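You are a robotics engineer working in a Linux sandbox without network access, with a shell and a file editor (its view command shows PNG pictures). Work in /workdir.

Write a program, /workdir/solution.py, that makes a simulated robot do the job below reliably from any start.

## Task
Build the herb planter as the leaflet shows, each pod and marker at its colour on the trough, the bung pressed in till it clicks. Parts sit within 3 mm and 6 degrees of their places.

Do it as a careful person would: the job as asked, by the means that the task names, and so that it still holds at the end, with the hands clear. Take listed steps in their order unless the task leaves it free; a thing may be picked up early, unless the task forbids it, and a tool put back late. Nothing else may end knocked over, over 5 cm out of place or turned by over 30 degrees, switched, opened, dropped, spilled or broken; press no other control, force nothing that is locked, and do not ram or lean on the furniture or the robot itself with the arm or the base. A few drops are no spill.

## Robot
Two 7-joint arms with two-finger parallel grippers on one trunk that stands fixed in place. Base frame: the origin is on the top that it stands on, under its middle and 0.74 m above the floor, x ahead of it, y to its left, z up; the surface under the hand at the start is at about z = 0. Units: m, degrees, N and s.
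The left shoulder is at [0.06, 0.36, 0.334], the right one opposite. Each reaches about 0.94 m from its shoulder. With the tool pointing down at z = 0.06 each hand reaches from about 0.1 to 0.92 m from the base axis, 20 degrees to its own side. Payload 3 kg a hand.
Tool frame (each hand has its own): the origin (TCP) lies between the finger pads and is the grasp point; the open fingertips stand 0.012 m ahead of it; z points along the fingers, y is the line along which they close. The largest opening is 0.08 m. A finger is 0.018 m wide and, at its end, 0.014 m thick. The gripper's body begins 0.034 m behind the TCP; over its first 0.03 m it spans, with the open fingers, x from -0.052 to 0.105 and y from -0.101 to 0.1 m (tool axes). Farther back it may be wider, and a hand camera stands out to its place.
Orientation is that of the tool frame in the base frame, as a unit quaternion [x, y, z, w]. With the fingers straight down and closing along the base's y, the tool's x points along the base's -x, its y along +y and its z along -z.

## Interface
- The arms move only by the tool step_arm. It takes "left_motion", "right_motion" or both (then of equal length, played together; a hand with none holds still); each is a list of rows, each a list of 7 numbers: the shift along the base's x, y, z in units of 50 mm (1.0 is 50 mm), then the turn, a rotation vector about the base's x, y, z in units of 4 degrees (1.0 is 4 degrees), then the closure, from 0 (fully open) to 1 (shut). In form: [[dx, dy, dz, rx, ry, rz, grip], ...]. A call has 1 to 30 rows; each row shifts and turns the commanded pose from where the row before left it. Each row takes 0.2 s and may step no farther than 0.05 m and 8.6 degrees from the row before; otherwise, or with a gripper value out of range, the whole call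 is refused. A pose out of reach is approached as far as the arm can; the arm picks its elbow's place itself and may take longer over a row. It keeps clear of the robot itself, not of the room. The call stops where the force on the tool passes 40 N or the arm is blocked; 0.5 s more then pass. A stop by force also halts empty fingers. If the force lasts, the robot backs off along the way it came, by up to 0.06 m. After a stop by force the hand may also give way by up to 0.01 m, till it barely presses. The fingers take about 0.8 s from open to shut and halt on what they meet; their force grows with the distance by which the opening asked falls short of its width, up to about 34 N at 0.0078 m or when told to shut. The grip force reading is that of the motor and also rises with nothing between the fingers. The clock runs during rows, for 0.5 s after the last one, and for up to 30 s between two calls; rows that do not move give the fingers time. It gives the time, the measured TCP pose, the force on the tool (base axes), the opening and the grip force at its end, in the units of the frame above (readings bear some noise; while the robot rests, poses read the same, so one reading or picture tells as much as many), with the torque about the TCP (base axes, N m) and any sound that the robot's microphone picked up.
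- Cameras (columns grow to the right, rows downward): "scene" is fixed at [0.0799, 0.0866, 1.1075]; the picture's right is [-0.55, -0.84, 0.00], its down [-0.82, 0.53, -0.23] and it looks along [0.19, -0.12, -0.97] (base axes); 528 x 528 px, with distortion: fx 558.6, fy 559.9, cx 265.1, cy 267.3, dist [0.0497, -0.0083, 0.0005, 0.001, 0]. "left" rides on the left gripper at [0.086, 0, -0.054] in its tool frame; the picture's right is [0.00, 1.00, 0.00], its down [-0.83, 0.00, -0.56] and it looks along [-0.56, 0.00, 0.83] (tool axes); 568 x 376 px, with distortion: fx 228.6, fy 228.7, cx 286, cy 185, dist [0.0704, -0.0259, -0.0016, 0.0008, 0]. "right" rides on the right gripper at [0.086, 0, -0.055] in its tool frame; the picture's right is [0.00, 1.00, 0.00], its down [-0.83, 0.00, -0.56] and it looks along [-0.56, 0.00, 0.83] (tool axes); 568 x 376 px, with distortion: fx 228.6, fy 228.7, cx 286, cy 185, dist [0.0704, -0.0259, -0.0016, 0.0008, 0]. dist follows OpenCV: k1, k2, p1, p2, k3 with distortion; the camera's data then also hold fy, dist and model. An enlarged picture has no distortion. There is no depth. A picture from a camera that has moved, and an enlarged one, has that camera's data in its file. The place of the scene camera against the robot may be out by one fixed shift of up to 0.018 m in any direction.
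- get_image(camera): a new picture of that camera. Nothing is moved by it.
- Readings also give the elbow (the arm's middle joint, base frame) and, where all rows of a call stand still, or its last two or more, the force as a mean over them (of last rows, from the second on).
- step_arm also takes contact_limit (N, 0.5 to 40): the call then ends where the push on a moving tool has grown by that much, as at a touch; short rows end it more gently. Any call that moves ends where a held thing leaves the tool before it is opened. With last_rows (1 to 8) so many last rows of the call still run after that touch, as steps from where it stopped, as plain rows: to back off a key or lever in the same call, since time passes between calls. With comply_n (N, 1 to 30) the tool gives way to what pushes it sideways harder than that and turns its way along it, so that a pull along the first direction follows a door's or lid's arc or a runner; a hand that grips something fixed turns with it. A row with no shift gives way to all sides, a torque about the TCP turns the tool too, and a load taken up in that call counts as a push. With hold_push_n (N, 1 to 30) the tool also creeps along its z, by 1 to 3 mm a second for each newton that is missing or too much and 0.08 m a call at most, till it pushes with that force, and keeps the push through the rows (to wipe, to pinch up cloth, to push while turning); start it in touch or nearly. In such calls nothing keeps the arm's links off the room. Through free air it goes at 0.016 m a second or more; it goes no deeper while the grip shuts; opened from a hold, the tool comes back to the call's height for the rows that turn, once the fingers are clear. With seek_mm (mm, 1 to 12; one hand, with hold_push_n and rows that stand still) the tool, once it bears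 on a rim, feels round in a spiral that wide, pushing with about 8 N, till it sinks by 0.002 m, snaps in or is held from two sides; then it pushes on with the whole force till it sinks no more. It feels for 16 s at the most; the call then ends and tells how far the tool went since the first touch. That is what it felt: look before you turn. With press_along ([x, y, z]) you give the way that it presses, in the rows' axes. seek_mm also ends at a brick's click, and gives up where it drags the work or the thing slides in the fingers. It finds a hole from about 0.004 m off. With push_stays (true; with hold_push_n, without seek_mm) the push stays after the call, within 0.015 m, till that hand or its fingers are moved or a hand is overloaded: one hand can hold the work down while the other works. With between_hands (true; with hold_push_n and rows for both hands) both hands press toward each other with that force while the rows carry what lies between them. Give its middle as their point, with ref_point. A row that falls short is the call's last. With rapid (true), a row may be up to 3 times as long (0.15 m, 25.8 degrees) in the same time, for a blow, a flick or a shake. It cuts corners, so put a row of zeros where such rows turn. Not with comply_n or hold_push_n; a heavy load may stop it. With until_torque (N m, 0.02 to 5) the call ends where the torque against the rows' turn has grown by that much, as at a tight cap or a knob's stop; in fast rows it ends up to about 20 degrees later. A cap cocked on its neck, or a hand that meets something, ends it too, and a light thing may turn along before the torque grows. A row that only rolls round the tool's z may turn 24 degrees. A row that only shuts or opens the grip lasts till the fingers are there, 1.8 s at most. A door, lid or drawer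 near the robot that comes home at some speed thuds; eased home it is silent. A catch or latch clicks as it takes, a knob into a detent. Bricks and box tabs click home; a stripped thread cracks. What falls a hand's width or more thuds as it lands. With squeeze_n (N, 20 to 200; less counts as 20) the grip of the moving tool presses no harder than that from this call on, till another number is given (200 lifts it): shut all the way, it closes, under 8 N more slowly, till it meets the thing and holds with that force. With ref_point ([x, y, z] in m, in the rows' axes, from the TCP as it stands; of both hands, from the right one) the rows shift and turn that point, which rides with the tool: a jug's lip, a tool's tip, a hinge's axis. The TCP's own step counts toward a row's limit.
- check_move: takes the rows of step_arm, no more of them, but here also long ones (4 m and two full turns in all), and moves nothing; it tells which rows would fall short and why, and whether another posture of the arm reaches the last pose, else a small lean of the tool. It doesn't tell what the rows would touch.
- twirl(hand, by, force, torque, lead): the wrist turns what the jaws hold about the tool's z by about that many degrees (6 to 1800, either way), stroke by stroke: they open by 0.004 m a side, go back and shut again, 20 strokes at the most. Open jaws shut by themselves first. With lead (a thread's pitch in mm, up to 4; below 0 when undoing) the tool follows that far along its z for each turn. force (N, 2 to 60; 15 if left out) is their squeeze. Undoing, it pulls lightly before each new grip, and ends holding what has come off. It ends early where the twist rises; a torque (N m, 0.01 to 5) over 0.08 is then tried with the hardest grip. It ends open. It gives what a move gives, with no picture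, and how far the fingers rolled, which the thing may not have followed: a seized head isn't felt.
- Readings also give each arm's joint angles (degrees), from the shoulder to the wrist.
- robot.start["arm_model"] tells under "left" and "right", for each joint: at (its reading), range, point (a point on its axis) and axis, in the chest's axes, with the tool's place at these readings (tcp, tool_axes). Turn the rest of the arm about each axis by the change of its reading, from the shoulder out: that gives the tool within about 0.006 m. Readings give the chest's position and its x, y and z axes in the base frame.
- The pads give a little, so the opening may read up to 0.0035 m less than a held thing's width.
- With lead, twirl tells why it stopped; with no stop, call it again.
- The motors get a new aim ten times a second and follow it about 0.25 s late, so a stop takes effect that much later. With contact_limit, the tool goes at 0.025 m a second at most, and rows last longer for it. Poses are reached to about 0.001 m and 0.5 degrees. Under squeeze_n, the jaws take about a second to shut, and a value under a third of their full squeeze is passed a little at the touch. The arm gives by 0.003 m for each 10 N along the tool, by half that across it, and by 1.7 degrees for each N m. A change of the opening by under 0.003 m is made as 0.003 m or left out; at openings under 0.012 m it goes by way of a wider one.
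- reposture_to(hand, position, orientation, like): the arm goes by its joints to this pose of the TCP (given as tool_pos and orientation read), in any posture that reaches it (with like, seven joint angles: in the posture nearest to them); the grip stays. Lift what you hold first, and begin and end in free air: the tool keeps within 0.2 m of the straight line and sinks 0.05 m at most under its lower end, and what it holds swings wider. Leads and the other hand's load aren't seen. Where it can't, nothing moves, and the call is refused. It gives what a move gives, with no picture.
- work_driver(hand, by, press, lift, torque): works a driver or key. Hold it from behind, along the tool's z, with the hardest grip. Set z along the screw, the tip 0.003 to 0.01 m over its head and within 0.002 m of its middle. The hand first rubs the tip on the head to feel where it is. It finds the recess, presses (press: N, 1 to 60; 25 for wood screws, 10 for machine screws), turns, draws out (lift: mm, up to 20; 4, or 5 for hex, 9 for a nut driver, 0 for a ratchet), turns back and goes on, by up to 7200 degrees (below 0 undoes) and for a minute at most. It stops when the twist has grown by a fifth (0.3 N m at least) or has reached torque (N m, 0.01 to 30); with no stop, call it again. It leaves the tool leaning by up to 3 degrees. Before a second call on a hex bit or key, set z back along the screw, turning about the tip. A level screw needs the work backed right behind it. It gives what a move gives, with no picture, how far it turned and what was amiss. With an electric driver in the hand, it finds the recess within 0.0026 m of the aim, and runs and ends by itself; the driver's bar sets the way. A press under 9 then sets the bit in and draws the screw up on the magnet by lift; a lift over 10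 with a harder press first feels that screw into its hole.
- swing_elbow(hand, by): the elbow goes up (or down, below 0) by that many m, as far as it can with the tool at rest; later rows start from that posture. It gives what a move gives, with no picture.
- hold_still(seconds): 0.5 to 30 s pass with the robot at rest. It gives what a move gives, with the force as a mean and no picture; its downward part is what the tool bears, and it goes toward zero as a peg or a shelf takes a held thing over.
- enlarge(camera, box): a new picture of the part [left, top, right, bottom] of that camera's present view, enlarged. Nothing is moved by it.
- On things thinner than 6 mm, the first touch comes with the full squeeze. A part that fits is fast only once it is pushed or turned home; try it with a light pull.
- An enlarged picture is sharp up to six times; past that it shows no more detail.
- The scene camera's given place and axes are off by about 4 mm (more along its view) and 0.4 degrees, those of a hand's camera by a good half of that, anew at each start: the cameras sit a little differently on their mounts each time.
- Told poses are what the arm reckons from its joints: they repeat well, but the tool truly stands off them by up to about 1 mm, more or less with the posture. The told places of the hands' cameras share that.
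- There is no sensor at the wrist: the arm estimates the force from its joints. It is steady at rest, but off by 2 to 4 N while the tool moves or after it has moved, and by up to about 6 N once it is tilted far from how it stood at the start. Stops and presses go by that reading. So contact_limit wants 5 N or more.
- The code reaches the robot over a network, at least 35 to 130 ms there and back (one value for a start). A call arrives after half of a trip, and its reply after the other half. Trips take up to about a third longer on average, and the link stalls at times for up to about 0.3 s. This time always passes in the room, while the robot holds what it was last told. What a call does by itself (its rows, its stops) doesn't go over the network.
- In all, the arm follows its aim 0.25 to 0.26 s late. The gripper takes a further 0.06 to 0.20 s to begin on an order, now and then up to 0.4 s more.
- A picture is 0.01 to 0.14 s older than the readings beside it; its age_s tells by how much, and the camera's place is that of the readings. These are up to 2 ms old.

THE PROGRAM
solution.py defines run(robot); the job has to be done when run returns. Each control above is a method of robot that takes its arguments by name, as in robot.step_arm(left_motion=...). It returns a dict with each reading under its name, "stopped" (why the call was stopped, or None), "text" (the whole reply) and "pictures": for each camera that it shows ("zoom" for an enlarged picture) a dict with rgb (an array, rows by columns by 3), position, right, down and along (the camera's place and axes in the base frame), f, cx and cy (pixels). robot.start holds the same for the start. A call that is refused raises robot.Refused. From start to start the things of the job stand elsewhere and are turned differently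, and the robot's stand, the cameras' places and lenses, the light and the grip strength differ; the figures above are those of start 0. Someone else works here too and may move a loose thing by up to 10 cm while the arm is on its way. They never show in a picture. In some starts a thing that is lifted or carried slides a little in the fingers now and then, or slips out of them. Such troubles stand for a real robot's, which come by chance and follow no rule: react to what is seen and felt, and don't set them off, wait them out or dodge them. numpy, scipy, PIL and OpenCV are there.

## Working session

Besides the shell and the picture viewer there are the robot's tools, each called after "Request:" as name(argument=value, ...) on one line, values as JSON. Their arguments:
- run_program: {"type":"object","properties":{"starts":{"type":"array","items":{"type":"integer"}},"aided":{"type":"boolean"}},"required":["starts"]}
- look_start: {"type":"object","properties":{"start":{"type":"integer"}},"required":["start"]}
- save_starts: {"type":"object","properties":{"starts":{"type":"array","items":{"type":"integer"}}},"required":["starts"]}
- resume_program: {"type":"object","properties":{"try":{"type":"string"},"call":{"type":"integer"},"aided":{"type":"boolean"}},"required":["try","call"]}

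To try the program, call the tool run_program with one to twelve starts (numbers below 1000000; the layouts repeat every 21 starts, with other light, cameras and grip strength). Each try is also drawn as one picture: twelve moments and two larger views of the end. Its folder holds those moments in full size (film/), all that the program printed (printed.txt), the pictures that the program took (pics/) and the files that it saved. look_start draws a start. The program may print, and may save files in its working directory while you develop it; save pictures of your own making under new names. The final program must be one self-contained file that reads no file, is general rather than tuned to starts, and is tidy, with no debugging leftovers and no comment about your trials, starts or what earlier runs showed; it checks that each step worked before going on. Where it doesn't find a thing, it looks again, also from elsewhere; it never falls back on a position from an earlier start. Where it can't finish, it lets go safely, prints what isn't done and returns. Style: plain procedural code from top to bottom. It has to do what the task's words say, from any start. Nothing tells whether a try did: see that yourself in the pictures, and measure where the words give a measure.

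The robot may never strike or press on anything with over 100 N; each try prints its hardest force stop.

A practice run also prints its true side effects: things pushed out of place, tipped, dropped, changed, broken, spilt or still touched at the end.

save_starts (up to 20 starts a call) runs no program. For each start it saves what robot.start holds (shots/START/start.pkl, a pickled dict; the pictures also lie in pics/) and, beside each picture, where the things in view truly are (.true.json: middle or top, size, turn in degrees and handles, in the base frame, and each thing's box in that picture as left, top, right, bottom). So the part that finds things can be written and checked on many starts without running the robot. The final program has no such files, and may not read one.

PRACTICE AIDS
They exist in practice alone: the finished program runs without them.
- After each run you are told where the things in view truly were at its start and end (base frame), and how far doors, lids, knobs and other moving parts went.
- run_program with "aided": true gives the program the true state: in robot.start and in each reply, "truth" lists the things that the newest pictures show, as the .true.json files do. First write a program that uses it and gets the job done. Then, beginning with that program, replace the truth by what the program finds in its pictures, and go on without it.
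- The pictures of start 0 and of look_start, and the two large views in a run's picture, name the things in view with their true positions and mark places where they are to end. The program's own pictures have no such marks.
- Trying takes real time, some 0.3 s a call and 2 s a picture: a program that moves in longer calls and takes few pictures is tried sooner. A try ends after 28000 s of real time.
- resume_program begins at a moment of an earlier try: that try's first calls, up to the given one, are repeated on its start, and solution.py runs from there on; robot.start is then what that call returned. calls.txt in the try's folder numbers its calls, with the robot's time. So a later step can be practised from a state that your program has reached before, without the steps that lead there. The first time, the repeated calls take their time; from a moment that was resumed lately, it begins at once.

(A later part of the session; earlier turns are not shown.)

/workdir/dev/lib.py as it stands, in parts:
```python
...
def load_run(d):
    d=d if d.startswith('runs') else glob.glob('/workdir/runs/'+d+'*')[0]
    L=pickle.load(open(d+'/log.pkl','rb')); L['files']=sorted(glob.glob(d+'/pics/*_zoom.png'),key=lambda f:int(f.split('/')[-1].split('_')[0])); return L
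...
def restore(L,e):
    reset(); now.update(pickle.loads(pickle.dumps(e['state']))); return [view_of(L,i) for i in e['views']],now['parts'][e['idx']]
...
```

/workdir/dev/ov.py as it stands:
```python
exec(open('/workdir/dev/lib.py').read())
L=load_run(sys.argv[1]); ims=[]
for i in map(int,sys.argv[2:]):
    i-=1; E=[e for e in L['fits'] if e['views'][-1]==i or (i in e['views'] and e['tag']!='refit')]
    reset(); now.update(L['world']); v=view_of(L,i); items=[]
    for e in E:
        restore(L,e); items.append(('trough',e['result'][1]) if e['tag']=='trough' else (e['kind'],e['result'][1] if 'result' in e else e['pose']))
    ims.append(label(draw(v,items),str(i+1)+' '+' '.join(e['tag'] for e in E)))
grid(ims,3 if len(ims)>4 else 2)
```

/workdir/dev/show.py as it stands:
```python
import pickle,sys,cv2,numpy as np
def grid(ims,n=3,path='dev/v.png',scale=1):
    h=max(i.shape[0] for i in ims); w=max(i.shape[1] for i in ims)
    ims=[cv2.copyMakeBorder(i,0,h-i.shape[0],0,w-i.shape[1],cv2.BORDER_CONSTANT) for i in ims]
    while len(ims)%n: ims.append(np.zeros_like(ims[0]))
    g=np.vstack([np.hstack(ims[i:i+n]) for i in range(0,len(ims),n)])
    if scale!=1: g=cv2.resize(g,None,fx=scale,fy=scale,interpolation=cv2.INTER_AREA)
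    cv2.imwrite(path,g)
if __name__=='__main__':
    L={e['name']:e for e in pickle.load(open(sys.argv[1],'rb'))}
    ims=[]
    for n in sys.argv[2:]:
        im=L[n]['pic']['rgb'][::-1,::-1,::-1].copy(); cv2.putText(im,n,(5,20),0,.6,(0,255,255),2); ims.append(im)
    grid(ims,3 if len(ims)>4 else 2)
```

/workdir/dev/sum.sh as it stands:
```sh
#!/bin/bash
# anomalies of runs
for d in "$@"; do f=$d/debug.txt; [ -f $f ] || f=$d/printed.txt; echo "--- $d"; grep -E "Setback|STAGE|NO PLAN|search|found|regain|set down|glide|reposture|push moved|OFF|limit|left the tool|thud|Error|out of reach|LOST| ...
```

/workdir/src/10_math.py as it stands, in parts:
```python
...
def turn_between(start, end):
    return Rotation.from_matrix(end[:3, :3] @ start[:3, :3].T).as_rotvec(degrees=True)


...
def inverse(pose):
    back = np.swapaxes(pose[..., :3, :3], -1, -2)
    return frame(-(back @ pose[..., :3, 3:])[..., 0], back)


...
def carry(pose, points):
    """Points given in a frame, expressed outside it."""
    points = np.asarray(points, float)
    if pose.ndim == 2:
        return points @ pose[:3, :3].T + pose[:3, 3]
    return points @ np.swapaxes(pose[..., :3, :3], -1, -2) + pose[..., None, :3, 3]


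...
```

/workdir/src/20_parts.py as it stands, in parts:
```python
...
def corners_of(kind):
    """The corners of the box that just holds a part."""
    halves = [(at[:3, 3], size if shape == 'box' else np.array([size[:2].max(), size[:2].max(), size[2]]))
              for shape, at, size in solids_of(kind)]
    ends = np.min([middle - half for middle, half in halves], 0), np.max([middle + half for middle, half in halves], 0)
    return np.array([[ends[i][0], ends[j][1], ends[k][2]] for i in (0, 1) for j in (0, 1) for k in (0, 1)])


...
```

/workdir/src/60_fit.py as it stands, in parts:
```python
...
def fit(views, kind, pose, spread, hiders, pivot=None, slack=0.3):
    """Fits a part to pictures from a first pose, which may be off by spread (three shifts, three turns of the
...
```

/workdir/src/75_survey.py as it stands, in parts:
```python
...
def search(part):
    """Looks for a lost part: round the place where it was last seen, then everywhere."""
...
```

```bash
cd /workdir && awk '{t=substr($0,2,4)+0} (t>=470 && t<=700) || /^Setback/' runs/029_start11/printed.txt | cut -c1-170 | head -70; echo; dev/sum.sh runs/029_start4 | head -12; grep "==" runs/029_start4/printed.txt | tail -12 | head -5
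```

```text
[ 482  86]    refit 0.45 (was 0.50) [0.41 1.39 0.95] tilt 0.1 free 0.45/0.6
[ 486  87]    refit 0.48 (was 0.50) [ 0.15  0.04 -0.63] tilt 0.1 free 0.48/0.7
[ 495  87]    held 15.1 [-0.27  0.03 -0.11  0.04 -0.05  0.13]
[ 499  89]    in hand 0.48 bottom [-0.74  0.6   0.25] top [-0.73  0.77  0.25] turn [ 0.16 -0.01  0.11]
[ 499  89]    trough 0.78 [-0.8  -0.73 -0.47  0.05]
[ 503  91]    in hand 0.49 bottom [ 1.24 -2.3   0.78] top [-0.63  0.49  0.13] turn [2.26 2.1  2.5 ]
[ 503  91]    trough 0.81 [ 0.27 -0.07  0.11 -0.  ]
[ 505  93]    in hand 0.47 bottom [-1.89  0.9   0.81] top [-1.05  0.07  1.09] turn [-0.82 -0.95 -0.37]
[ 505  93]    trough 0.86 [-0.39  0.21  0.04  0.03]
[ 507  95]    in hand 0.43 bottom [-1.8   1.85 -3.19] top [ 2.74 -0.88 -1.21] turn [-2.08 -5.33 -2.59]
[ 507  95]    trough 0.80 [ 0.04 -0.31  0.12 -0.01]
[ 512  95]      stopped: stopped in row 14 (right hand): touch 
[ 512  95]    sink left 11.0 F [-1.  -1.8  0.7] off [0.33 0.38] at [65.49  8.41 91.99] open 15.1
[ 514  95]    push moved [ 0.4 -0.2 -8.8] F [-1.1 -1.7 11.5]
[ 516  95]      stopped: stopped in row 4 (right hand): touch 
[ 516  95]    sink left 2.0 F [ 0.5 -2.4  0.9] off [0.1 0.3] at [65.42  9.38 82.97] open 15.1
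[ 519  96]    trough 0.80 [ 0.33  0.26 -0.2  -0.03]
[ 519  96]    confirm 0.63 [ 2.68 -0.52  1.09 -0.05 -2.92  0.  ] 
[ 519  96] == green marker: right cost 14 lean 7 yaw -178 at [289. 149.  10.   0. -88.]  (0s)
[ 526  97]    refit 0.56 (was 0.76) [ 1.1   1.53 -0.79] tilt 0.0 free 0.56/1.1
[ 531  98]    refit 0.67 (was 0.76) [0.05 0.08 0.08] tilt 0.0 free 0.67/1.3
[ 539  98]    held 33.9 [-0.02 -0.27  0.05  0.07  0.03  0.25]
[ 542 100]    in hand 0.58 bottom [-1.99  0.84  0.59] top [1.41 0.57 0.28] turn [-0.47 -4.26 -1.4 ]
[ 542 100]    trough 0.73 [-0.39  0.87 -0.36  0.04]
[ 546 102]    in hand 0.63 bottom [-0.19 -0.02  0.02] top [-0.07  0.05  0.01] turn [ 0.06 -0.15 -0.34]
[ 546 102]    trough 0.67 [-0.04  0.17  0.08 -0.06]
[ 549 102]      stopped: stopped in row 10 (right hand): touch 
[ 549 102]    sink left 15.4 F [-0.9 -0.8  1.6] off [-0.05  0.61] at [-66.61 -39.05  71.42] open 33.9
[ 550 102]    push moved [0.1 0.  0. ] F [-2.5 -1.6  9.6]
[ 552 102]      stopped: stopped in row 5 (right hand): touch 
[ 552 102]    sink left 15.3 F [-1.8 -0.7  1. ] off [0.1 0.1] at [-66.63 -38.86  71.32] open 33.9
[ 557 102]      stopped: stopped in row 3 (right hand): it sank and bears again, or is held from two sides {'the right tool went since the first touch': [0.0009, -0.0007,
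[ 557 102]    push moved [  1.2  -1.  -10.5] F [-1.4 -1.4  0. ]
[ 558 102]      stopped: stopped in row 5 (right hand): touch 
[ 558 102]    sink left 4.5 F [-1.9 -1.2  0.1] off [-0.1  0.1] at [-65.86 -36.77  60.52] open 33.9
Setback: the green marker stuck 5 mm short of its seat.
[ 563 104]    in hand 0.55 bottom [ 0.59  0.03 -0.36] top [ 0.29 -0.05 -0.35] turn [-0.08  0.38  0.29]
[ 563 104]    trough 0.73 [ 0.09 -0.33  0.17  0.01]
[ 567 106]    in hand 0.63 bottom [-0.11 -0.01  0.06] top [-0.06 -0.01  0.06] turn [-0.02 -0.07 -0.32]
[ 567 106]    trough 0.65 [-0.04  0.35 -0.29 -0.03]
[ 570 106]      stopped: stopped in row 9 (right hand): touch 
[ 570 106]    sink left 15.8 F [-0.9 -0.5  0.4] off [0.21 0.13] at [-66.11 -38.77  71.81] open 33.9
[ 571 106]    push moved [ 0.5  0.3 -0.1] F [-2.4 -3.   9.9]
[ 573 106]      stopped: stopped in row 5 (right hand): touch 
[ 573 106]    sink left 15.5 F [-2.2  0.1  0.6] off [0.2 0.1] at [-66.49 -38.06  71.51] open 33.9
[ 578 106]      stopped: stopped in row 3 (right hand): it sank and bears again, or is held from two sides {'the right tool went since the first touch': [0.0011, -0.0003,
[ 578 106]    push moved [ 0.8 -0.5 -7.7] F [-1.2 -0.3  2.5]
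[ 579 106]      stopped: stopped in row 5 (right hand): touch 
[ 579 106]    sink left 7.7 F [-0.7 -0.8  2.4] off [0. 0.] at [-65.81 -36.58  63.7 ] open 33.9
Setback: the green marker stuck 8 mm short of its seat.
[ 583 108]    in hand 0.55 bottom [ 1.17 -0.01 -0.62] top [ 0.62 -0.06 -0.58] turn [-0.05  0.69  0.3 ]
[ 583 108]    trough 0.74 [ 0.13 -0.14  0.27  0.06]
[ 587 110]    in hand 0.64 bottom [-0.31  0.01  0.05] top [-0.19 -0.    0.04] turn [-0.03 -0.16 -0.22]
[ 587 110]    trough 0.65 [-0.28 -0.04 -0.18 -0.  ]
[ 590 110]      stopped: stopped in row 10 (right hand): touch 
[ 590 110]    sink left 15.5 F [-2.2 -0.6  1.6] off [0.53 0.32] at [-66.34 -38.46  71.48] open 33.9
[ 592 110]    push moved [ 0.6  0.4 -0.7] F [ 0.3 -1.6  4.3]
[ 594 110]      stopped: stopped in row 6 (right hand): touch 
[ 594 110]    sink left 10.9 F [-0.8 -0.8  0.4] off [ 0.3 -0.4] at [-66.36 -37.25  66.87] open 33.9
[ 597 110]      stopped: stopped in row 3 (right hand): it sank and bears again, or is held from two sides {'the right tool went since the first touch': [-0.0009, 0.0001,
[ 597 110]    push moved [-1.6 -0.2 -6.1] F [-2.6 -1.9  3.7]
[ 599 110]      stopped: stopped in row 5 (right hand): touch 
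[ 599 110]    sink left 3.9 F [-0.9 -0.3  2.7] off [-0.1  0.1] at [-66.11 -38.58  59.85] open 33.9
Setback: the green marker stuck 4 mm short of its seat.
[ 601 110] set down
[ 608 111]    in hand 0.75 bottom [-1.05 -0.06  0.3 ] top [-0.61  0.09  0.27] turn [ 0.2  -0.55  0.19]
[ 614 112]    in hand 0.71 bottom [-0.09  0.01  0.01] top [-0.05 -0.04  0.01] turn [-0.07 -0.05  0.03]
[ 617 112]    sink left -1.2 F [-0.9 -1.1  1.4] off [ 0.11 -0.34] at [282.33  39.13   9.67] open 33.9
[ 621 112] == green marker: right cost 9 lean 0 yaw 90 at [ 403. -417.    9.    0.  180.]  (0s)
[ 625 113]    refit 0.33 (was 0.76) [-0.51 -3.05 -0.97] tilt 5.7 free 0.33/5.7

--- runs/029_start4
[ 103  22]    push moved [ 0.3 -0.2 -5.5] F [-0.8  1.7  4.4]
[ 348  60]    reposture False [  -3.   -3.   60.  143.   -8.   65. -133.] [-41.  27. 116. 134. -19.  62. -92.]
[ 603 110]      stopped: None {'right hand out of reach, approached as far as the arm can': "row 4 (row 4: the arm would meet the robot's body; short by 0.003 m and 0.0 d
Setback: the right hand was held up on its way down.
[ 616 112]      stopped: None {'right hand out of reach, approached as far as the arm can': "row 5 (row 5: the arm would meet the robot's body; short by 0.004 m and 0.0 d
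Setback: the right hand was held up on its way down.
[ 629 114]      stopped: None {'right hand out of reach, approached as far as the arm can': "row 4 (row 4: the arm would meet the robot's body; short by 0.004 m and 0.0 d
Setback: the right hand was held up on its way down.
[ 642 116]      stopped: None {'right hand out of reach, approached as far as the arm can': "row 4 (row 4: the arm would meet the robot's body; short by 0.004 m and 0.0 d
Setback: the right hand was held up on its way down.
[ 654 118]      stopped: None {'right hand out of reach, approached as far as the arm can': "row 4 (row 4: the arm would meet the robot's body; short by 0.004 m and 0.0 d
[ 511  92] == green marker: right cost 16 lean 7 yaw -180 at [254. 208.  10.   0. -90.]  (0s)
[ 553 101] == purple marker: right cost 18 lean 0 yaw 180 at [309. 208.  10.   0. -90.]  (1s)
[ 588 108] == yellow marker: right cost 38 lean 15 yaw 0 at [199. 208.  10.   0. -90.]  (1s)
[ 605 110] == yellow marker: right cost 41 lean 15 yaw 0 at [200. 208.  10.   0. -90.]  (1s)
[ 618 112] == yellow marker: right cost 41 lean 15 yaw 0 at [200. 208.  10.   0. -90.]  (1s)
```

```bash
cd /workdir && cat > dev/kind.py <<'E'
import sys,glob,os,re
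kind=sys.argv[1]; pat=sys.argv[2]
for d in sys.argv[3:]:
    f=d+'/debug.txt' if os.path.exists(d+'/debug.txt') else d+'/printed.txt'; on=False; print('---',d)
    for l in open(f):
        if '==' in l: on=kind in l
        if on and re.search(pat,l): print(re.sub(r' +',' ',l.rstrip())[:150])
E
python3 dev/kind.py marker "==|in hand|sink|push|confirm" runs/029_start{3,8} | awk '/^---|==|sink|push|confirm/ || (/in hand/ && prev ~ /held|==/) {print} {prev=$0}' | head -70; export OMP_NUM_THREADS=1 OPENBLAS_NUM_THREADS=1; python3 dev/ov.py 029_start11 98 99 100 101 102 111
```

```text
--- runs/029_start3
[ 485 86] == green marker: right cost 17 lean 7 yaw -179 at [301. 291. 11. 0. -89.] (1s)
[ 513 90] in hand 0.54 bottom [-1.16 0.24 0.39] top [-0.86 0.2 0.35] turn [-0.05 -0.38 0.03]
[ 524 94] sink left 0.2 F [ 1.3 -0.8 3.4] off [0.17 0.26] at [-66.18 -38.68 56.22] open 34.0
[ 528 95] confirm 0.93 [-0.07 0.26 -0.51 0.06 -0.15 0.03]
[ 528 95] == purple marker: right cost 20 lean 0 yaw -179 at [356. 292. 11. 0. -89.] (0s)
[ 551 99] in hand 0.69 bottom [-1.19 0.19 0.14] top [-0.39 0.23 0.14] turn [ 0.06 -1. 0.23]
[ 560 101] sink left 0.2 F [-1.3 -0.4 0.9] off [0.06 0.64] at [ -0.64 -38.95 56.24] open 33.5
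[ 563 102] confirm 0.91 [-0.32 0.33 -0.18 0.72 -0.12 0.01]
[ 563 102] == yellow marker: right cost 31 lean 15 yaw 2 at [246. 290. 12. 0. -88.] (1s)
[ 587 106] in hand 0.91 bottom [-0.28 0.33 -0.29] top [ 0.32 0.32 -0.12] turn [-0.01 -0.78 -0. ]
[ 593 108] sink left 14.6 F [-1.7 -0.9 -0.3] off [-0.29 0.17] at [ 65.85 -39.34 70.57] open 33.8
[ 595 108] push moved [-0.3 0.1 -0.3] F [-3.8 -4. 10.4]
[ 597 108] sink left 14.1 F [-1.4 -0.9 -0.5] off [ 0.1 -0.1] at [ 65.85 -39.46 70.08] open 33.8
[ 604 108] push moved [ 2.4 -2.6 -15.1] F [-3. -2.4 -0.3]
[ 606 108] sink left -1.0 F [-2.8 -2.3 -0.8] off [0. 0.] at [ 68.2 -36.89 55.02] open 33.8
[ 610 109] confirm 0.88 [ 0.2 -0.41 -0.31 -0.5 -0.08 0.05]
--- runs/029_start8
[ 520 86] == green marker: right cost 17 lean 7 yaw -177 at [286. 246. 11. 0. -87.] (0s)
[ 551 90] in hand 0.56 bottom [-1.2 -0.09 0.42] top [-0.84 -0.02 0.37] turn [ 0.09 -0.46 0.01]
[ 562 96] sink left 14.9 F [0.5 1.3 0.8] off [0.66 0.28] at [-66.29 -38.37 70.92] open 34.0
[ 564 96] push moved [-0.2 0.1 0. ] F [ 1. -2.7 8.7]
[ 565 96] sink left 14.8 F [-0.1 -0.5 0.3] off [ 0.1 -0.1] at [-66.29 -38.47 70.82] open 34.0
[ 569 96] push moved [ 0. -0.4 -15.2] F [-1.3 1.2 1.2]
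[ 571 96] sink left -0.4 F [-1.6 0.7 3.8] off [0.1 0.3] at [-65.98 -38.13 55.62] open 34.0
[ 575 97] confirm 0.93 [-0.11 0.65 -0.57 0.05 -0.12 -0.13]
[ 575 97] == purple marker: right cost 17 lean 0 yaw -177 at [341. 249. 11. 0. -87.] (0s)
[ 598 101] in hand 0.71 bottom [-1.4 0.01 0.02] top [-0.48 -0.11 0.03] turn [-0.15 -1.14 0.04]
[ 607 103] sink left 1.0 F [-2.4 0.8 1.8] off [ 0.08 -0.07] at [ 0.12 -39.01 56.96] open 33.7
[ 611 104] confirm 0.84 [-0.89 0.07 1.47 1.26 -0.08 -0.29]
[ 611 104] == yellow marker: right cost 30 lean 15 yaw -177 at [231. 243. 11. 0. -87.] (0s)
[ 633 108] in hand 0.62 bottom [-1.69 -0.03 0.9 ] top [-1.36 -0.26 0.81] turn [-0.27 -0.42 0.07]
[ 643 114] sink left 15.4 F [-0.7 1. 0.5] off [-0.17 0.95] at [ 65.02 -39.19 71.42] open 34.0
[ 645 114] push moved [0.1 0. 0. ] F [-0.8 1.2 7.1]
[ 647 114] sink left 15.4 F [-0.5 1.2 -0.2] off [ 0. -0.1] at [ 65.05 -39.02 71.44] open 34.0
[ 651 114] push moved [ 2. -0.9 -16.5] F [-0.5 1.5 1.3]
[ 653 114] sink left -1.1 F [-0.4 1.5 1.1] off [0.1 0.1] at [ 65.87 -36.77 54.97] open 34.0
[ 657 115] confirm 0.93 [-0.13 0.45 -0.44 0.01 0.2 0. ]
```

View /workdir/dev/v.png

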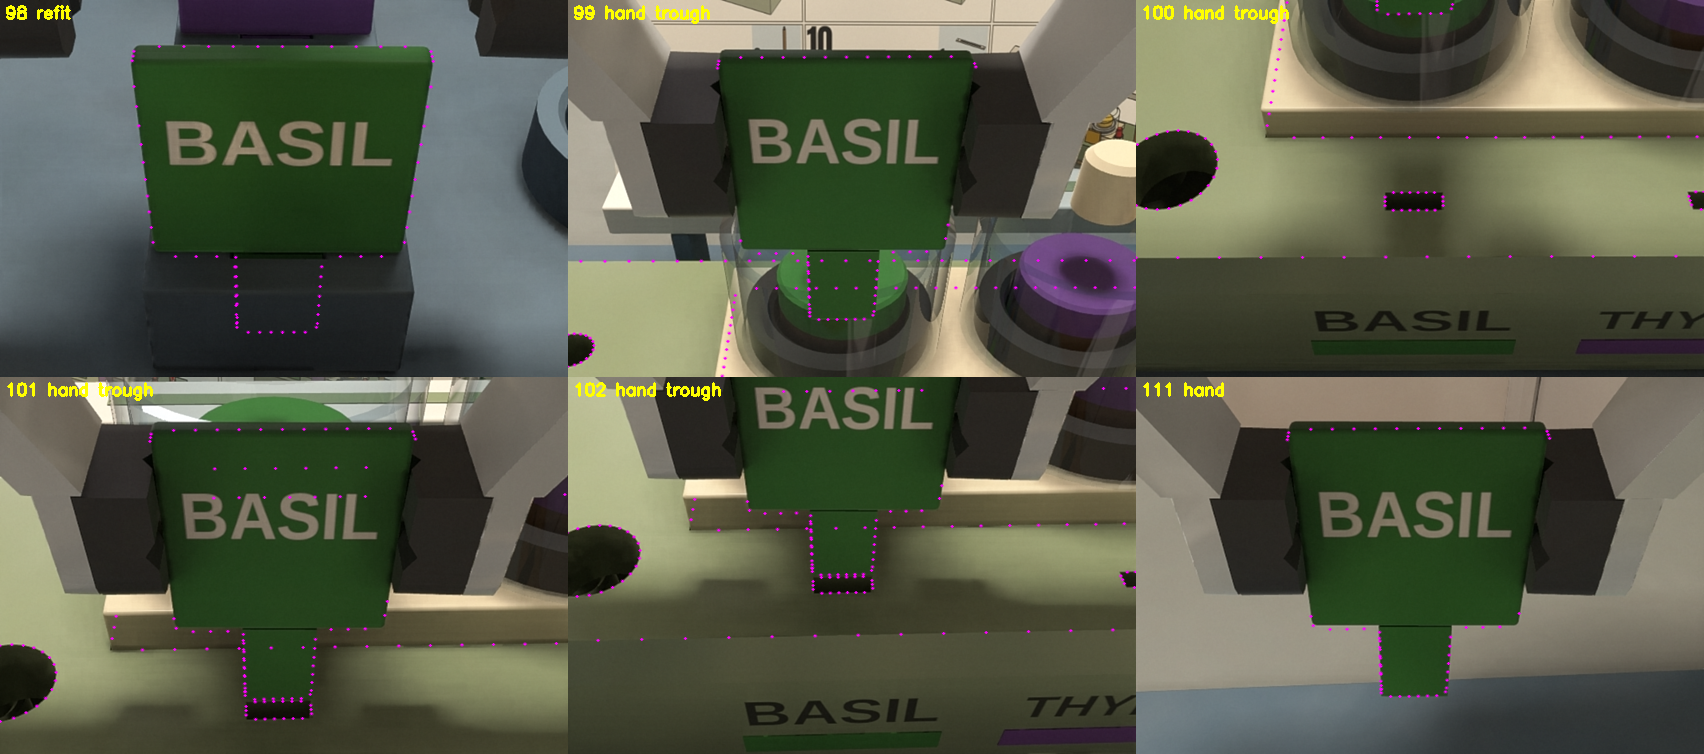

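```bash
cd /workdir && export OMP_NUM_THREADS=1 OPENBLAS_NUM_THREADS=1 && cat > dev/g3.py <<'E'
exec(open('/workdir/dev/lib.py').read())
for d in sys.argv[1:]:
    L=load_run(d); last=None
    for e in L['fits']:
        if e['tag']=='refit': last=None
        if e['tag']!='hand': continue
        V,p=restore(L,e); tool=V[-1]['tool']; k=p['kind']
        first=last is None
        if first: last=e['prior']
        fits=[]
        for spreads in ([[0.8, 0.6, 0.8, 0.6, 0.5, 0.6]], [[5, 1, 7, 2, 12, 3], [1.5, 0.6, 1.5, 1, 3, 1]]):
            pose=tool@last
            for s in spreads: pose,score,n=fit(V,k,pose,s,[],tool,0.15)
            fits.append((score,inverse(tool)@pose))
        b=np.array([[0,0,0.],[0,0,corners_of(k)[-1,2]]]); D=[carry(f[1],b)-carry(last,b) for f in fits]
        if fits[1][0]>1.08*fits[0][0] or np.abs(D[0]).max()>2:
            print(d[-7:],e['views'][0]+1,k,e['hand'][0],'%.2f %.2f'%(fits[0][0],fits[1][0]),D[0].round(1).ravel(),D[1].round(1).ravel(),turn_between(last,fits[1][1]).round(1))
E
(python3 dev/g3.py runs/027_start{0,9} runs/029_start{3,4} > dev/o1.txt &  python3 dev/g3.py runs/029_start{6,8,11,12} > dev/o2.txt; wait); cat dev/o1.txt dev/o2.txt | sed 's/  */ /g' | grep -v "^start11 1[1-9][0-9] "
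```

```text
_start9 19 plate l 0.66 0.66 [-2.3 0.1 0.2 -2.3 0.1 0.2] [-2.4 0.2 0.3 -2.4 0.1 0.3] [-0.2 0. -0.3]
_start9 21 plate l 0.64 0.65 [-2. 0. 0.1 -2.1 -0. 0.1] [-2.1 -0. 0.2 -2.1 -0.1 0.2] [-0.2 0.3 -0.2]
_start9 41 basket r 0.41 0.49 [ 1. 0.7 -0.1 1. 1.5 -0. ] [ 3.2 0.3 -0.8 2.8 1.5 -0.2] [-1.1 -0.7 0.8]
_start9 46 basket r 0.54 0.62 [ 1.4 0.6 -2. 0.8 0.6 -1.6] [ 1.4 0.3 -2.9 2.1 1.2 -3.4] [ 0. -0.8 -1.5]
_start9 48 basket r 0.54 0.57 [ 1.6 0.5 -2.4 1.2 0.9 -2.1] [ 1.6 0.3 -3. 2. 1.2 -3.3] [ 0. -0.6 -1.5]
_start9 50 basket r 0.60 0.62 [ 1.5 0.4 -2.5 1.2 1. -2.2] [ 1.4 0.4 -2.9 2. 1.2 -3.4] [-0. -0.8 -1.5]
_start9 52 basket r 0.50 0.60 [ 1.5 0.6 -1.9 0.8 0.5 -1.4] [ 1.5 0.3 -2.9 2. 1.3 -3.3] [ 0. -0.7 -1.6]
_start9 54 basket r 0.48 0.59 [ 1.4 0.3 -1.8 0.4 0.3 -1. ] [ 1.5 0.3 -2.9 2. 1.2 -3.2] [ 0. -0.6 -1.4]
_start9 77 yellow pod r 0.21 0.81 [-0.4 0.7 0. -0.4 -0.1 0.1] [-4. 7.3 -0.2 -0.3 0.3 -2.3] [-3.9 -3.8 5.6]
_start9 79 yellow pod r 0.22 0.86 [-0. 1.9 -0.5 -0.2 0.2 -0.3] [-4.3 7.3 0. -0.5 0.2 -2.2] [-3.9 -3.8 5.6]
_start9 81 yellow pod r 0.19 0.84 [-0.3 0.5 0. -0.4 -0.2 0.1] [-4.1 7.3 -0.1 -0.4 0.3 -2.2] [-3.8 -3.7 5.6]
_start9 171 bar l 0.29 0.31 [-0.6 0.4 -0.1 -0.6 0.4 -0.1] [-0.6 0.3 -0.1 -0.6 0.4 -0.1] [0.1 0.1 0.1]
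_start3 112 bung r 0.58 0.64 [-0.1 0.2 0.3 -0.1 0.2 0.3] [-0. 0.1 0.8 -0.8 0.3 0. ] [-0.2 -3. -0.6]
_start3 113 bung r 0.36 0.51 [-0.3 0.2 0.4 -0.4 0.2 0.3] [-5.5 0.3 1.1 -3.6 0.3 2.7] [0.1 6.7 0.1]
_start3 114 bung r 0.50 0.60 [-0.4 0.2 0.5 -0.5 0.2 0.5] [ 0. 0.1 0.8 -0.8 0.3 0. ] [-0.2 -3. -0.6]
_start3 122 bung r 0.19 0.50 [-0.6 0.3 -0.3 -0.5 0.3 -0.3] [-1.2 -0.1 3.6 -4.8 0.5 8.5] [ 0.4 16.7 -1.7]
_start3 124 bung r 0.16 0.21 [-0.3 0.3 -0.6 -0.3 0.3 -0.6] [-6.4 0.2 5.4 -5.8 0.5 4.9] [ 0.3 -2.2 -0.9]
_start3 125 bung r 0.15 0.32 [-0.4 0.3 -0.6 -0.4 0.3 -0.6] [-1.2 -0. 3.6 -4.9 0.3 8.5] [ 0.3 16.8 -0.8]
_start3 126 bung r 0.15 0.40 [-0.5 0. -0.7 -0.5 0. -0.7] [-1.1 0. 2.9 -5.9 0.3 10.4] [ 0.1 24.5 -0.7]
_start4 70 dome r 0.44 0.50 [-1. 1.5 0.5 -0.6 1.1 0.5] [-2.4 1.3 0.4 -0.2 1.1 0.4] [-0.2 -2.4 -0.1]
_start4 72 dome r 0.41 0.45 [-0. 1.2 0. -0. 1. 0. ] [-2.8 1.3 0. 0.3 1. 0.1] [-0.4 -3.3 -0.1]
_start6 78 dome r 0.45 0.52 [-0.1 -0.1 0.2 -0.1 -0. 0.2] [-4. 0.1 0.1 0.5 0.1 0.3] [-0.1 -4.8 -0. ]
_start6 103 green marker l 0.56 0.65 [0.8 0.3 0.5 0.8 0.1 0.5] [-1.2 0.3 0.6 2.2 0. -0.2] [-0.2 -4.3 0.3]
_start6 107 green marker l 0.53 0.59 [-1.4 0.4 1.4 -0.9 0.2 1.2] [-0.8 0.4 0.3 2.3 -0.1 -0.4] [-1. -3.9 -1.5]
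_start6 129 yellow marker r 0.26 0.29 [-1.2 -0.1 0.2 -0.8 0.1 0.2] [-3.6 -0.3 -0.6 -0.1 -0. -0. ] [ 0.2 -4.5 0.9]
_start6 139 bung l 0.36 0.42 [-0.4 0.1 0.1 -0.3 0.2 0.1] [-1.4 -0.2 0.7 -0.8 0.1 0.7] [ 0.8 -1.6 -0.3]
_start6 140 bung l 0.36 0.40 [-0.2 0.1 0.1 -0.1 0.1 0.1] [-1.3 -0.1 0.7 -0.7 0.1 0.6] [ 0.6 -1.7 -0.3]
_start6 163 post l 0.65 0.72 [-0.7 -0.2 0.2 -0.8 -0. 0.2] [-2.3 -0.2 4.3 -1.1 0. 4.3] [ 0.1 -0.4 0. ]
_start8 111 yellow marker r 0.68 0.73 [-2.1 0.1 1. -1.2 -0. 0.8] [-1.7 0.2 0.2 1.9 -0.2 -0.6] [-0.9 -4.6 -1.9]
_start8 122 bung r 0.54 0.62 [-1.3 -0.2 1.9 -1.6 -0. 2.1] [-1.9 -0.4 2.4 -2.3 -0. 2.7] [ 0.6 1.5 -0.8]
_start8 124 bung r 0.50 0.52 [-1.5 -0.3 2.2 -1.9 -0. 2.4] [-1.8 -0.3 2.5 -2.3 0. 2.7] [ 0.6 1.5 -0.8]
start11 90 dome r 0.40 0.49 [-1.4 -0.2 1. -1.6 0.8 0.9] [ 0.5 -1.7 1. -1.4 1.3 0.4] [2.4 2.1 2.6]
start11 92 dome r 0.43 0.50 [-1.4 -0.1 0.7 -1.3 0.9 0.7] [-5.4 1.8 -5.8 3.8 0.2 -0.9] [ -1.2 -11.3 -1.4]
start11 94 dome r 0.40 0.52 [-1.2 -0. 0.5 -1.1 0.9 0.6] [-5.6 1.8 -5.8 3.7 0.1 -0.8] [ -1.3 -11.4 -1.6]
start11 99 green marker r 0.51 0.58 [-3. 0.8 2. -2. 0.7 1.8] [-2. 0.8 0.6 1.4 0.6 0.3] [-0.5 -4.3 -1.4]
start11 103 green marker r 0.51 0.55 [-2.5 0.6 1.5 -1.6 0.5 1.4] [-1.6 0.9 0.3 1.5 0.6 0. ] [-0.5 -3.9 -1.6]
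start11 105 green marker r 0.59 0.64 [-1.6 0.8 0.6 -1. 0.5 0.5] [-1.6 0.8 0.3 1.4 0.5 0. ] [-0.6 -3.9 -2.3]
start12 99 green marker r 0.49 0.59 [-2.9 1. 1.9 -1.8 0.9 1.8] [-1.8 1.2 0.3 1.7 1.3 0. ] [ 0.1 -4.5 -1. ]
start12 124 bung r 0.35 0.49 [0.3 0.4 0. 0.3 0.5 0. ] [ 6.6 1.4 -3.9 4.4 1.4 -7.4] [ -0.2 -11.2 0.3]
start12 125 bung r 0.36 0.63 [ 0.4 0.5 -0.3 0.4 0.6 -0.3] [-7.2 1.1 -0.1 -2.1 1.9 4.6] [-1.3 19. -1.7]
start12 126 bung r 0.22 0.51 [-0.3 0. -1.2 -0.3 0. -1.2] [ 0.8 1.1 1.7 -1.2 1.7 -1.4] [ -0.8 -10.1 -1.2]
start12 135 bung l 0.65 0.73 [ 0.7 0.7 -0.4 0.6 0.6 -0.4] [ 0.9 1.3 -0.7 1. 0.3 -0.5] [-1.8 -0.6 -2.1]
```

```bash
cd /workdir && export OMP_NUM_THREADS=1 OPENBLAS_NUM_THREADS=1 && awk '{t=substr($0,2,4)+0} (t>=610 && t<=870) || /^Setback: the bung/' runs/029_start3/printed.txt | grep -v "trough 0\|reposture" | sed 's/  */ /g' | cut -c1-150; python3 dev/ov.py 029_start3 111 112 113 114 115 117 121 122 123 124 125 126; python3 -c "
import cv2; im=cv2.imread('/workdir/dev/v.png'); cv2.imwrite('/workdir/dev/v.png',cv2.resize(im,None,fx=.8,fy=.8,interpolation=cv2.INTER_AREA))"
```

```text
[ 610 109] confirm 0.88 [ 0.2 -0.41 -0.31 -0.5 -0.08 0.05] 
[ 610 109] == bung: right cost 61 lean 45 yaw -122 at [ 166. -166. 20. 180. 163.] STAGE (13s)
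[ 631 110] refit 0.55 (was 0.70) [1.45 0.24 1.58] tilt 180.0 free 0.55/178.9
[ 636 111] refit 0.55 (was 0.70) [-0.06 -0.06 -0.18] tilt 180.0 free 0.55/179.0
[ 644 111] held 26.5 [-0.29 0. 0.09 0.02 0.22 -0.16]
[ 654 112] in hand 0.58 bottom [-0.05 0.2 0.27] top [-0.08 0.23 0.25] turn [-0.06 -0.09 -0.05]
[ 659 113] in hand 0.51 bottom [-5.41 0.11 0.78] top [-3.56 0.03 2.42] turn [0.17 6.76 0.13]
Setback: the bung has turned in the fingers.
Setback: the bung cannot be put there as it is held.
Setback: the bung cannot be put there as it is held.
[ 662 113] set down
Setback: the bung cannot be put there as it is held.
Setback: the bung cannot be put there as it is held.
[ 679 114] in hand 0.53 bottom [-8.89 0.04 6.73] top [-8.13 -0.08 7.3 ] turn [0.24 2.59 0.21]
[ 684 115] in hand 0.52 bottom [-0.1 0.03 0.04] top [-0.1 0.07 0.04] turn [-0.07 -0. -0.05]
[ 687 115] sink left -1.5 F [-2.3 -2. 0.8] off [-0.19 0.25] at [338.51 -59.06 28.53] open 26.5
[ 691 115] == bung: right cost 50 lean 53 yaw 105 at [ 308. -339. 30. 180. 0.] STAGE (12s)
[ 708 116] refit 0.39 (was 0.70) [ 1.59 -3.42 1.72] tilt 180.0 free 0.39/178.6
[ 713 117] refit 0.44 (was 0.70) [ 0.12 -0.2 0.05] tilt 180.0 free 0.43/177.7
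[ 721 117] held 26.5 [-0.06 0.01 0.3 0.07 -0.03 0. ]
[ 729 118] in hand 0.55 bottom [-0.19 0.17 0.2 ] top [-0.18 0.15 0.22] turn [0.03 0.05 0.05]
[ 734 119] in hand 0.40 bottom [-0.13 -0. 0.02] top [-0.16 0.01 -0.02] turn [-0.02 -0.15 -0.03]
[ 737 119] stopped: stopped in row 8 (right hand): touch 
[ 737 119] sink left 1.9 F [-1.1 -0.9 0. ] off [-0.5 0.15] at [343.04 11.58 28.09] open 26.5
[ 741 119] == bung: right cost 30 lean 45 yaw -150 at [ 379. -342. 23. 90. 120.] (0s)
[ 749 120] refit 0.24 (was 0.70) [-3.59 -4.31 0.74] tilt 92.1 free 0.24/92.4
[ 754 121] refit 0.25 (was 0.70) [-0.95 1.59 -0.64] tilt 90.5 free 0.25/90.6
[ 761 121] held 26.7 [-0.35 -0.05 -0.05 -0.15 0.04 0.02]
[ 770 123] in hand 0.50 bottom [-1.17 -0.08 3.58] top [-4.79 0.5 8.46] turn [ 0.36 16.68 -1.72]
Setback: the bung has turned in the fingers.
Setback: the bung cannot be put there as it is held.
Setback: the bung cannot be put there as it is held.
[ 770 123] set down
Setback: the bung cannot be put there as it is held.
[ 783 124] in hand 0.36 bottom [-0.46 -0.12 -0.25] top [-1.69 0.15 2.52] turn [ 0.15 8.28 -0.76]
Setback: the bung has turned in the fingers.
[ 788 125] in hand 0.35 bottom [-0.08 0.01 0.06] top [-0.08 0.02 0.06] turn [ 0.01 -0. -0.02]
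[ 794 126] in hand 0.41 bottom [ 0.14 -0.02 -0.08] top [ 0.14 -0.02 -0.07] turn [ 0.01 0.03 -0.01]
[ 797 126] sink left -1.1 F [ 0.1 -1.1 1.4] off [-0.14 0.66] at [347.23 14.04 22.47] open 26.7
[ 801 126] == bung: right cost 28 lean 45 yaw -120 at [ 383. -346. 23. 90. 150.] (1s)
[ 806 127] refit 0.08 (was 0.70) [ 9.11 4.19 -0.41] tilt 87.3 free 0.08/87.3
Setback: the bung is not where it was.
[ 806 127] search bung [ 388.35 -336.46 22.58]
[ 812 131] found (array([ 383.46, -351.99, 9.57, 0.01, -115.97]), '0.63')
[ 812 131] == bung: right cost 13 lean 0 yaw 154 at [ 383. -352. 10. 0. -116.] (1s)
[ 822 132] refit 0.41 (was 0.63) [-0.1 0.32 1.39] tilt 0.0 free 0.40/0.2
[ 827 133] refit 0.52 (was 0.63) [ 0.28 -0.22 -0.58] tilt 0.0 free 0.52/0.9
[ 835 133] held 26.5 [ 0.47 -0.01 -0.07 -0.03 0.1 -0.2 ]
[ 840 135] in hand 0.58 bottom [-0.97 0.18 0.28] top [-0.81 0.13 0.28] turn [-0.14 -0.42 -0. ]
[ 844 137] in hand 0.63 bottom [ 0.15 0.03 -0.01] top [ 0.15 0.03 -0.01] turn [-0. 0.01 -0. ]
[ 847 137] stopped: stopped in row 12 (right hand): touch 
[ 847 137] sink left 6.0 F [-2.8 -1.1 0.7] off [0.33 0.43] at [-121.38 -29.66 69.96] open 26.5
[ 862 137] stopped: stopped in row 10 (right hand): touch 
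[ 862 137] sink left 6.1 F [-2.2 -2.1 1.1] off [-0.42 -0.32] at open 0.0
[ 865 137] stopped: None {'heard': 'snap'}
[ 865 137] push moved [-0.1 -0.1 -6.1] F [ -9.8 -15.3 28.4]
[ 866 137] == tube: right cost 15 lean 8 yaw -58 at [260. 355. 10. 0. 2.] (2s)
```

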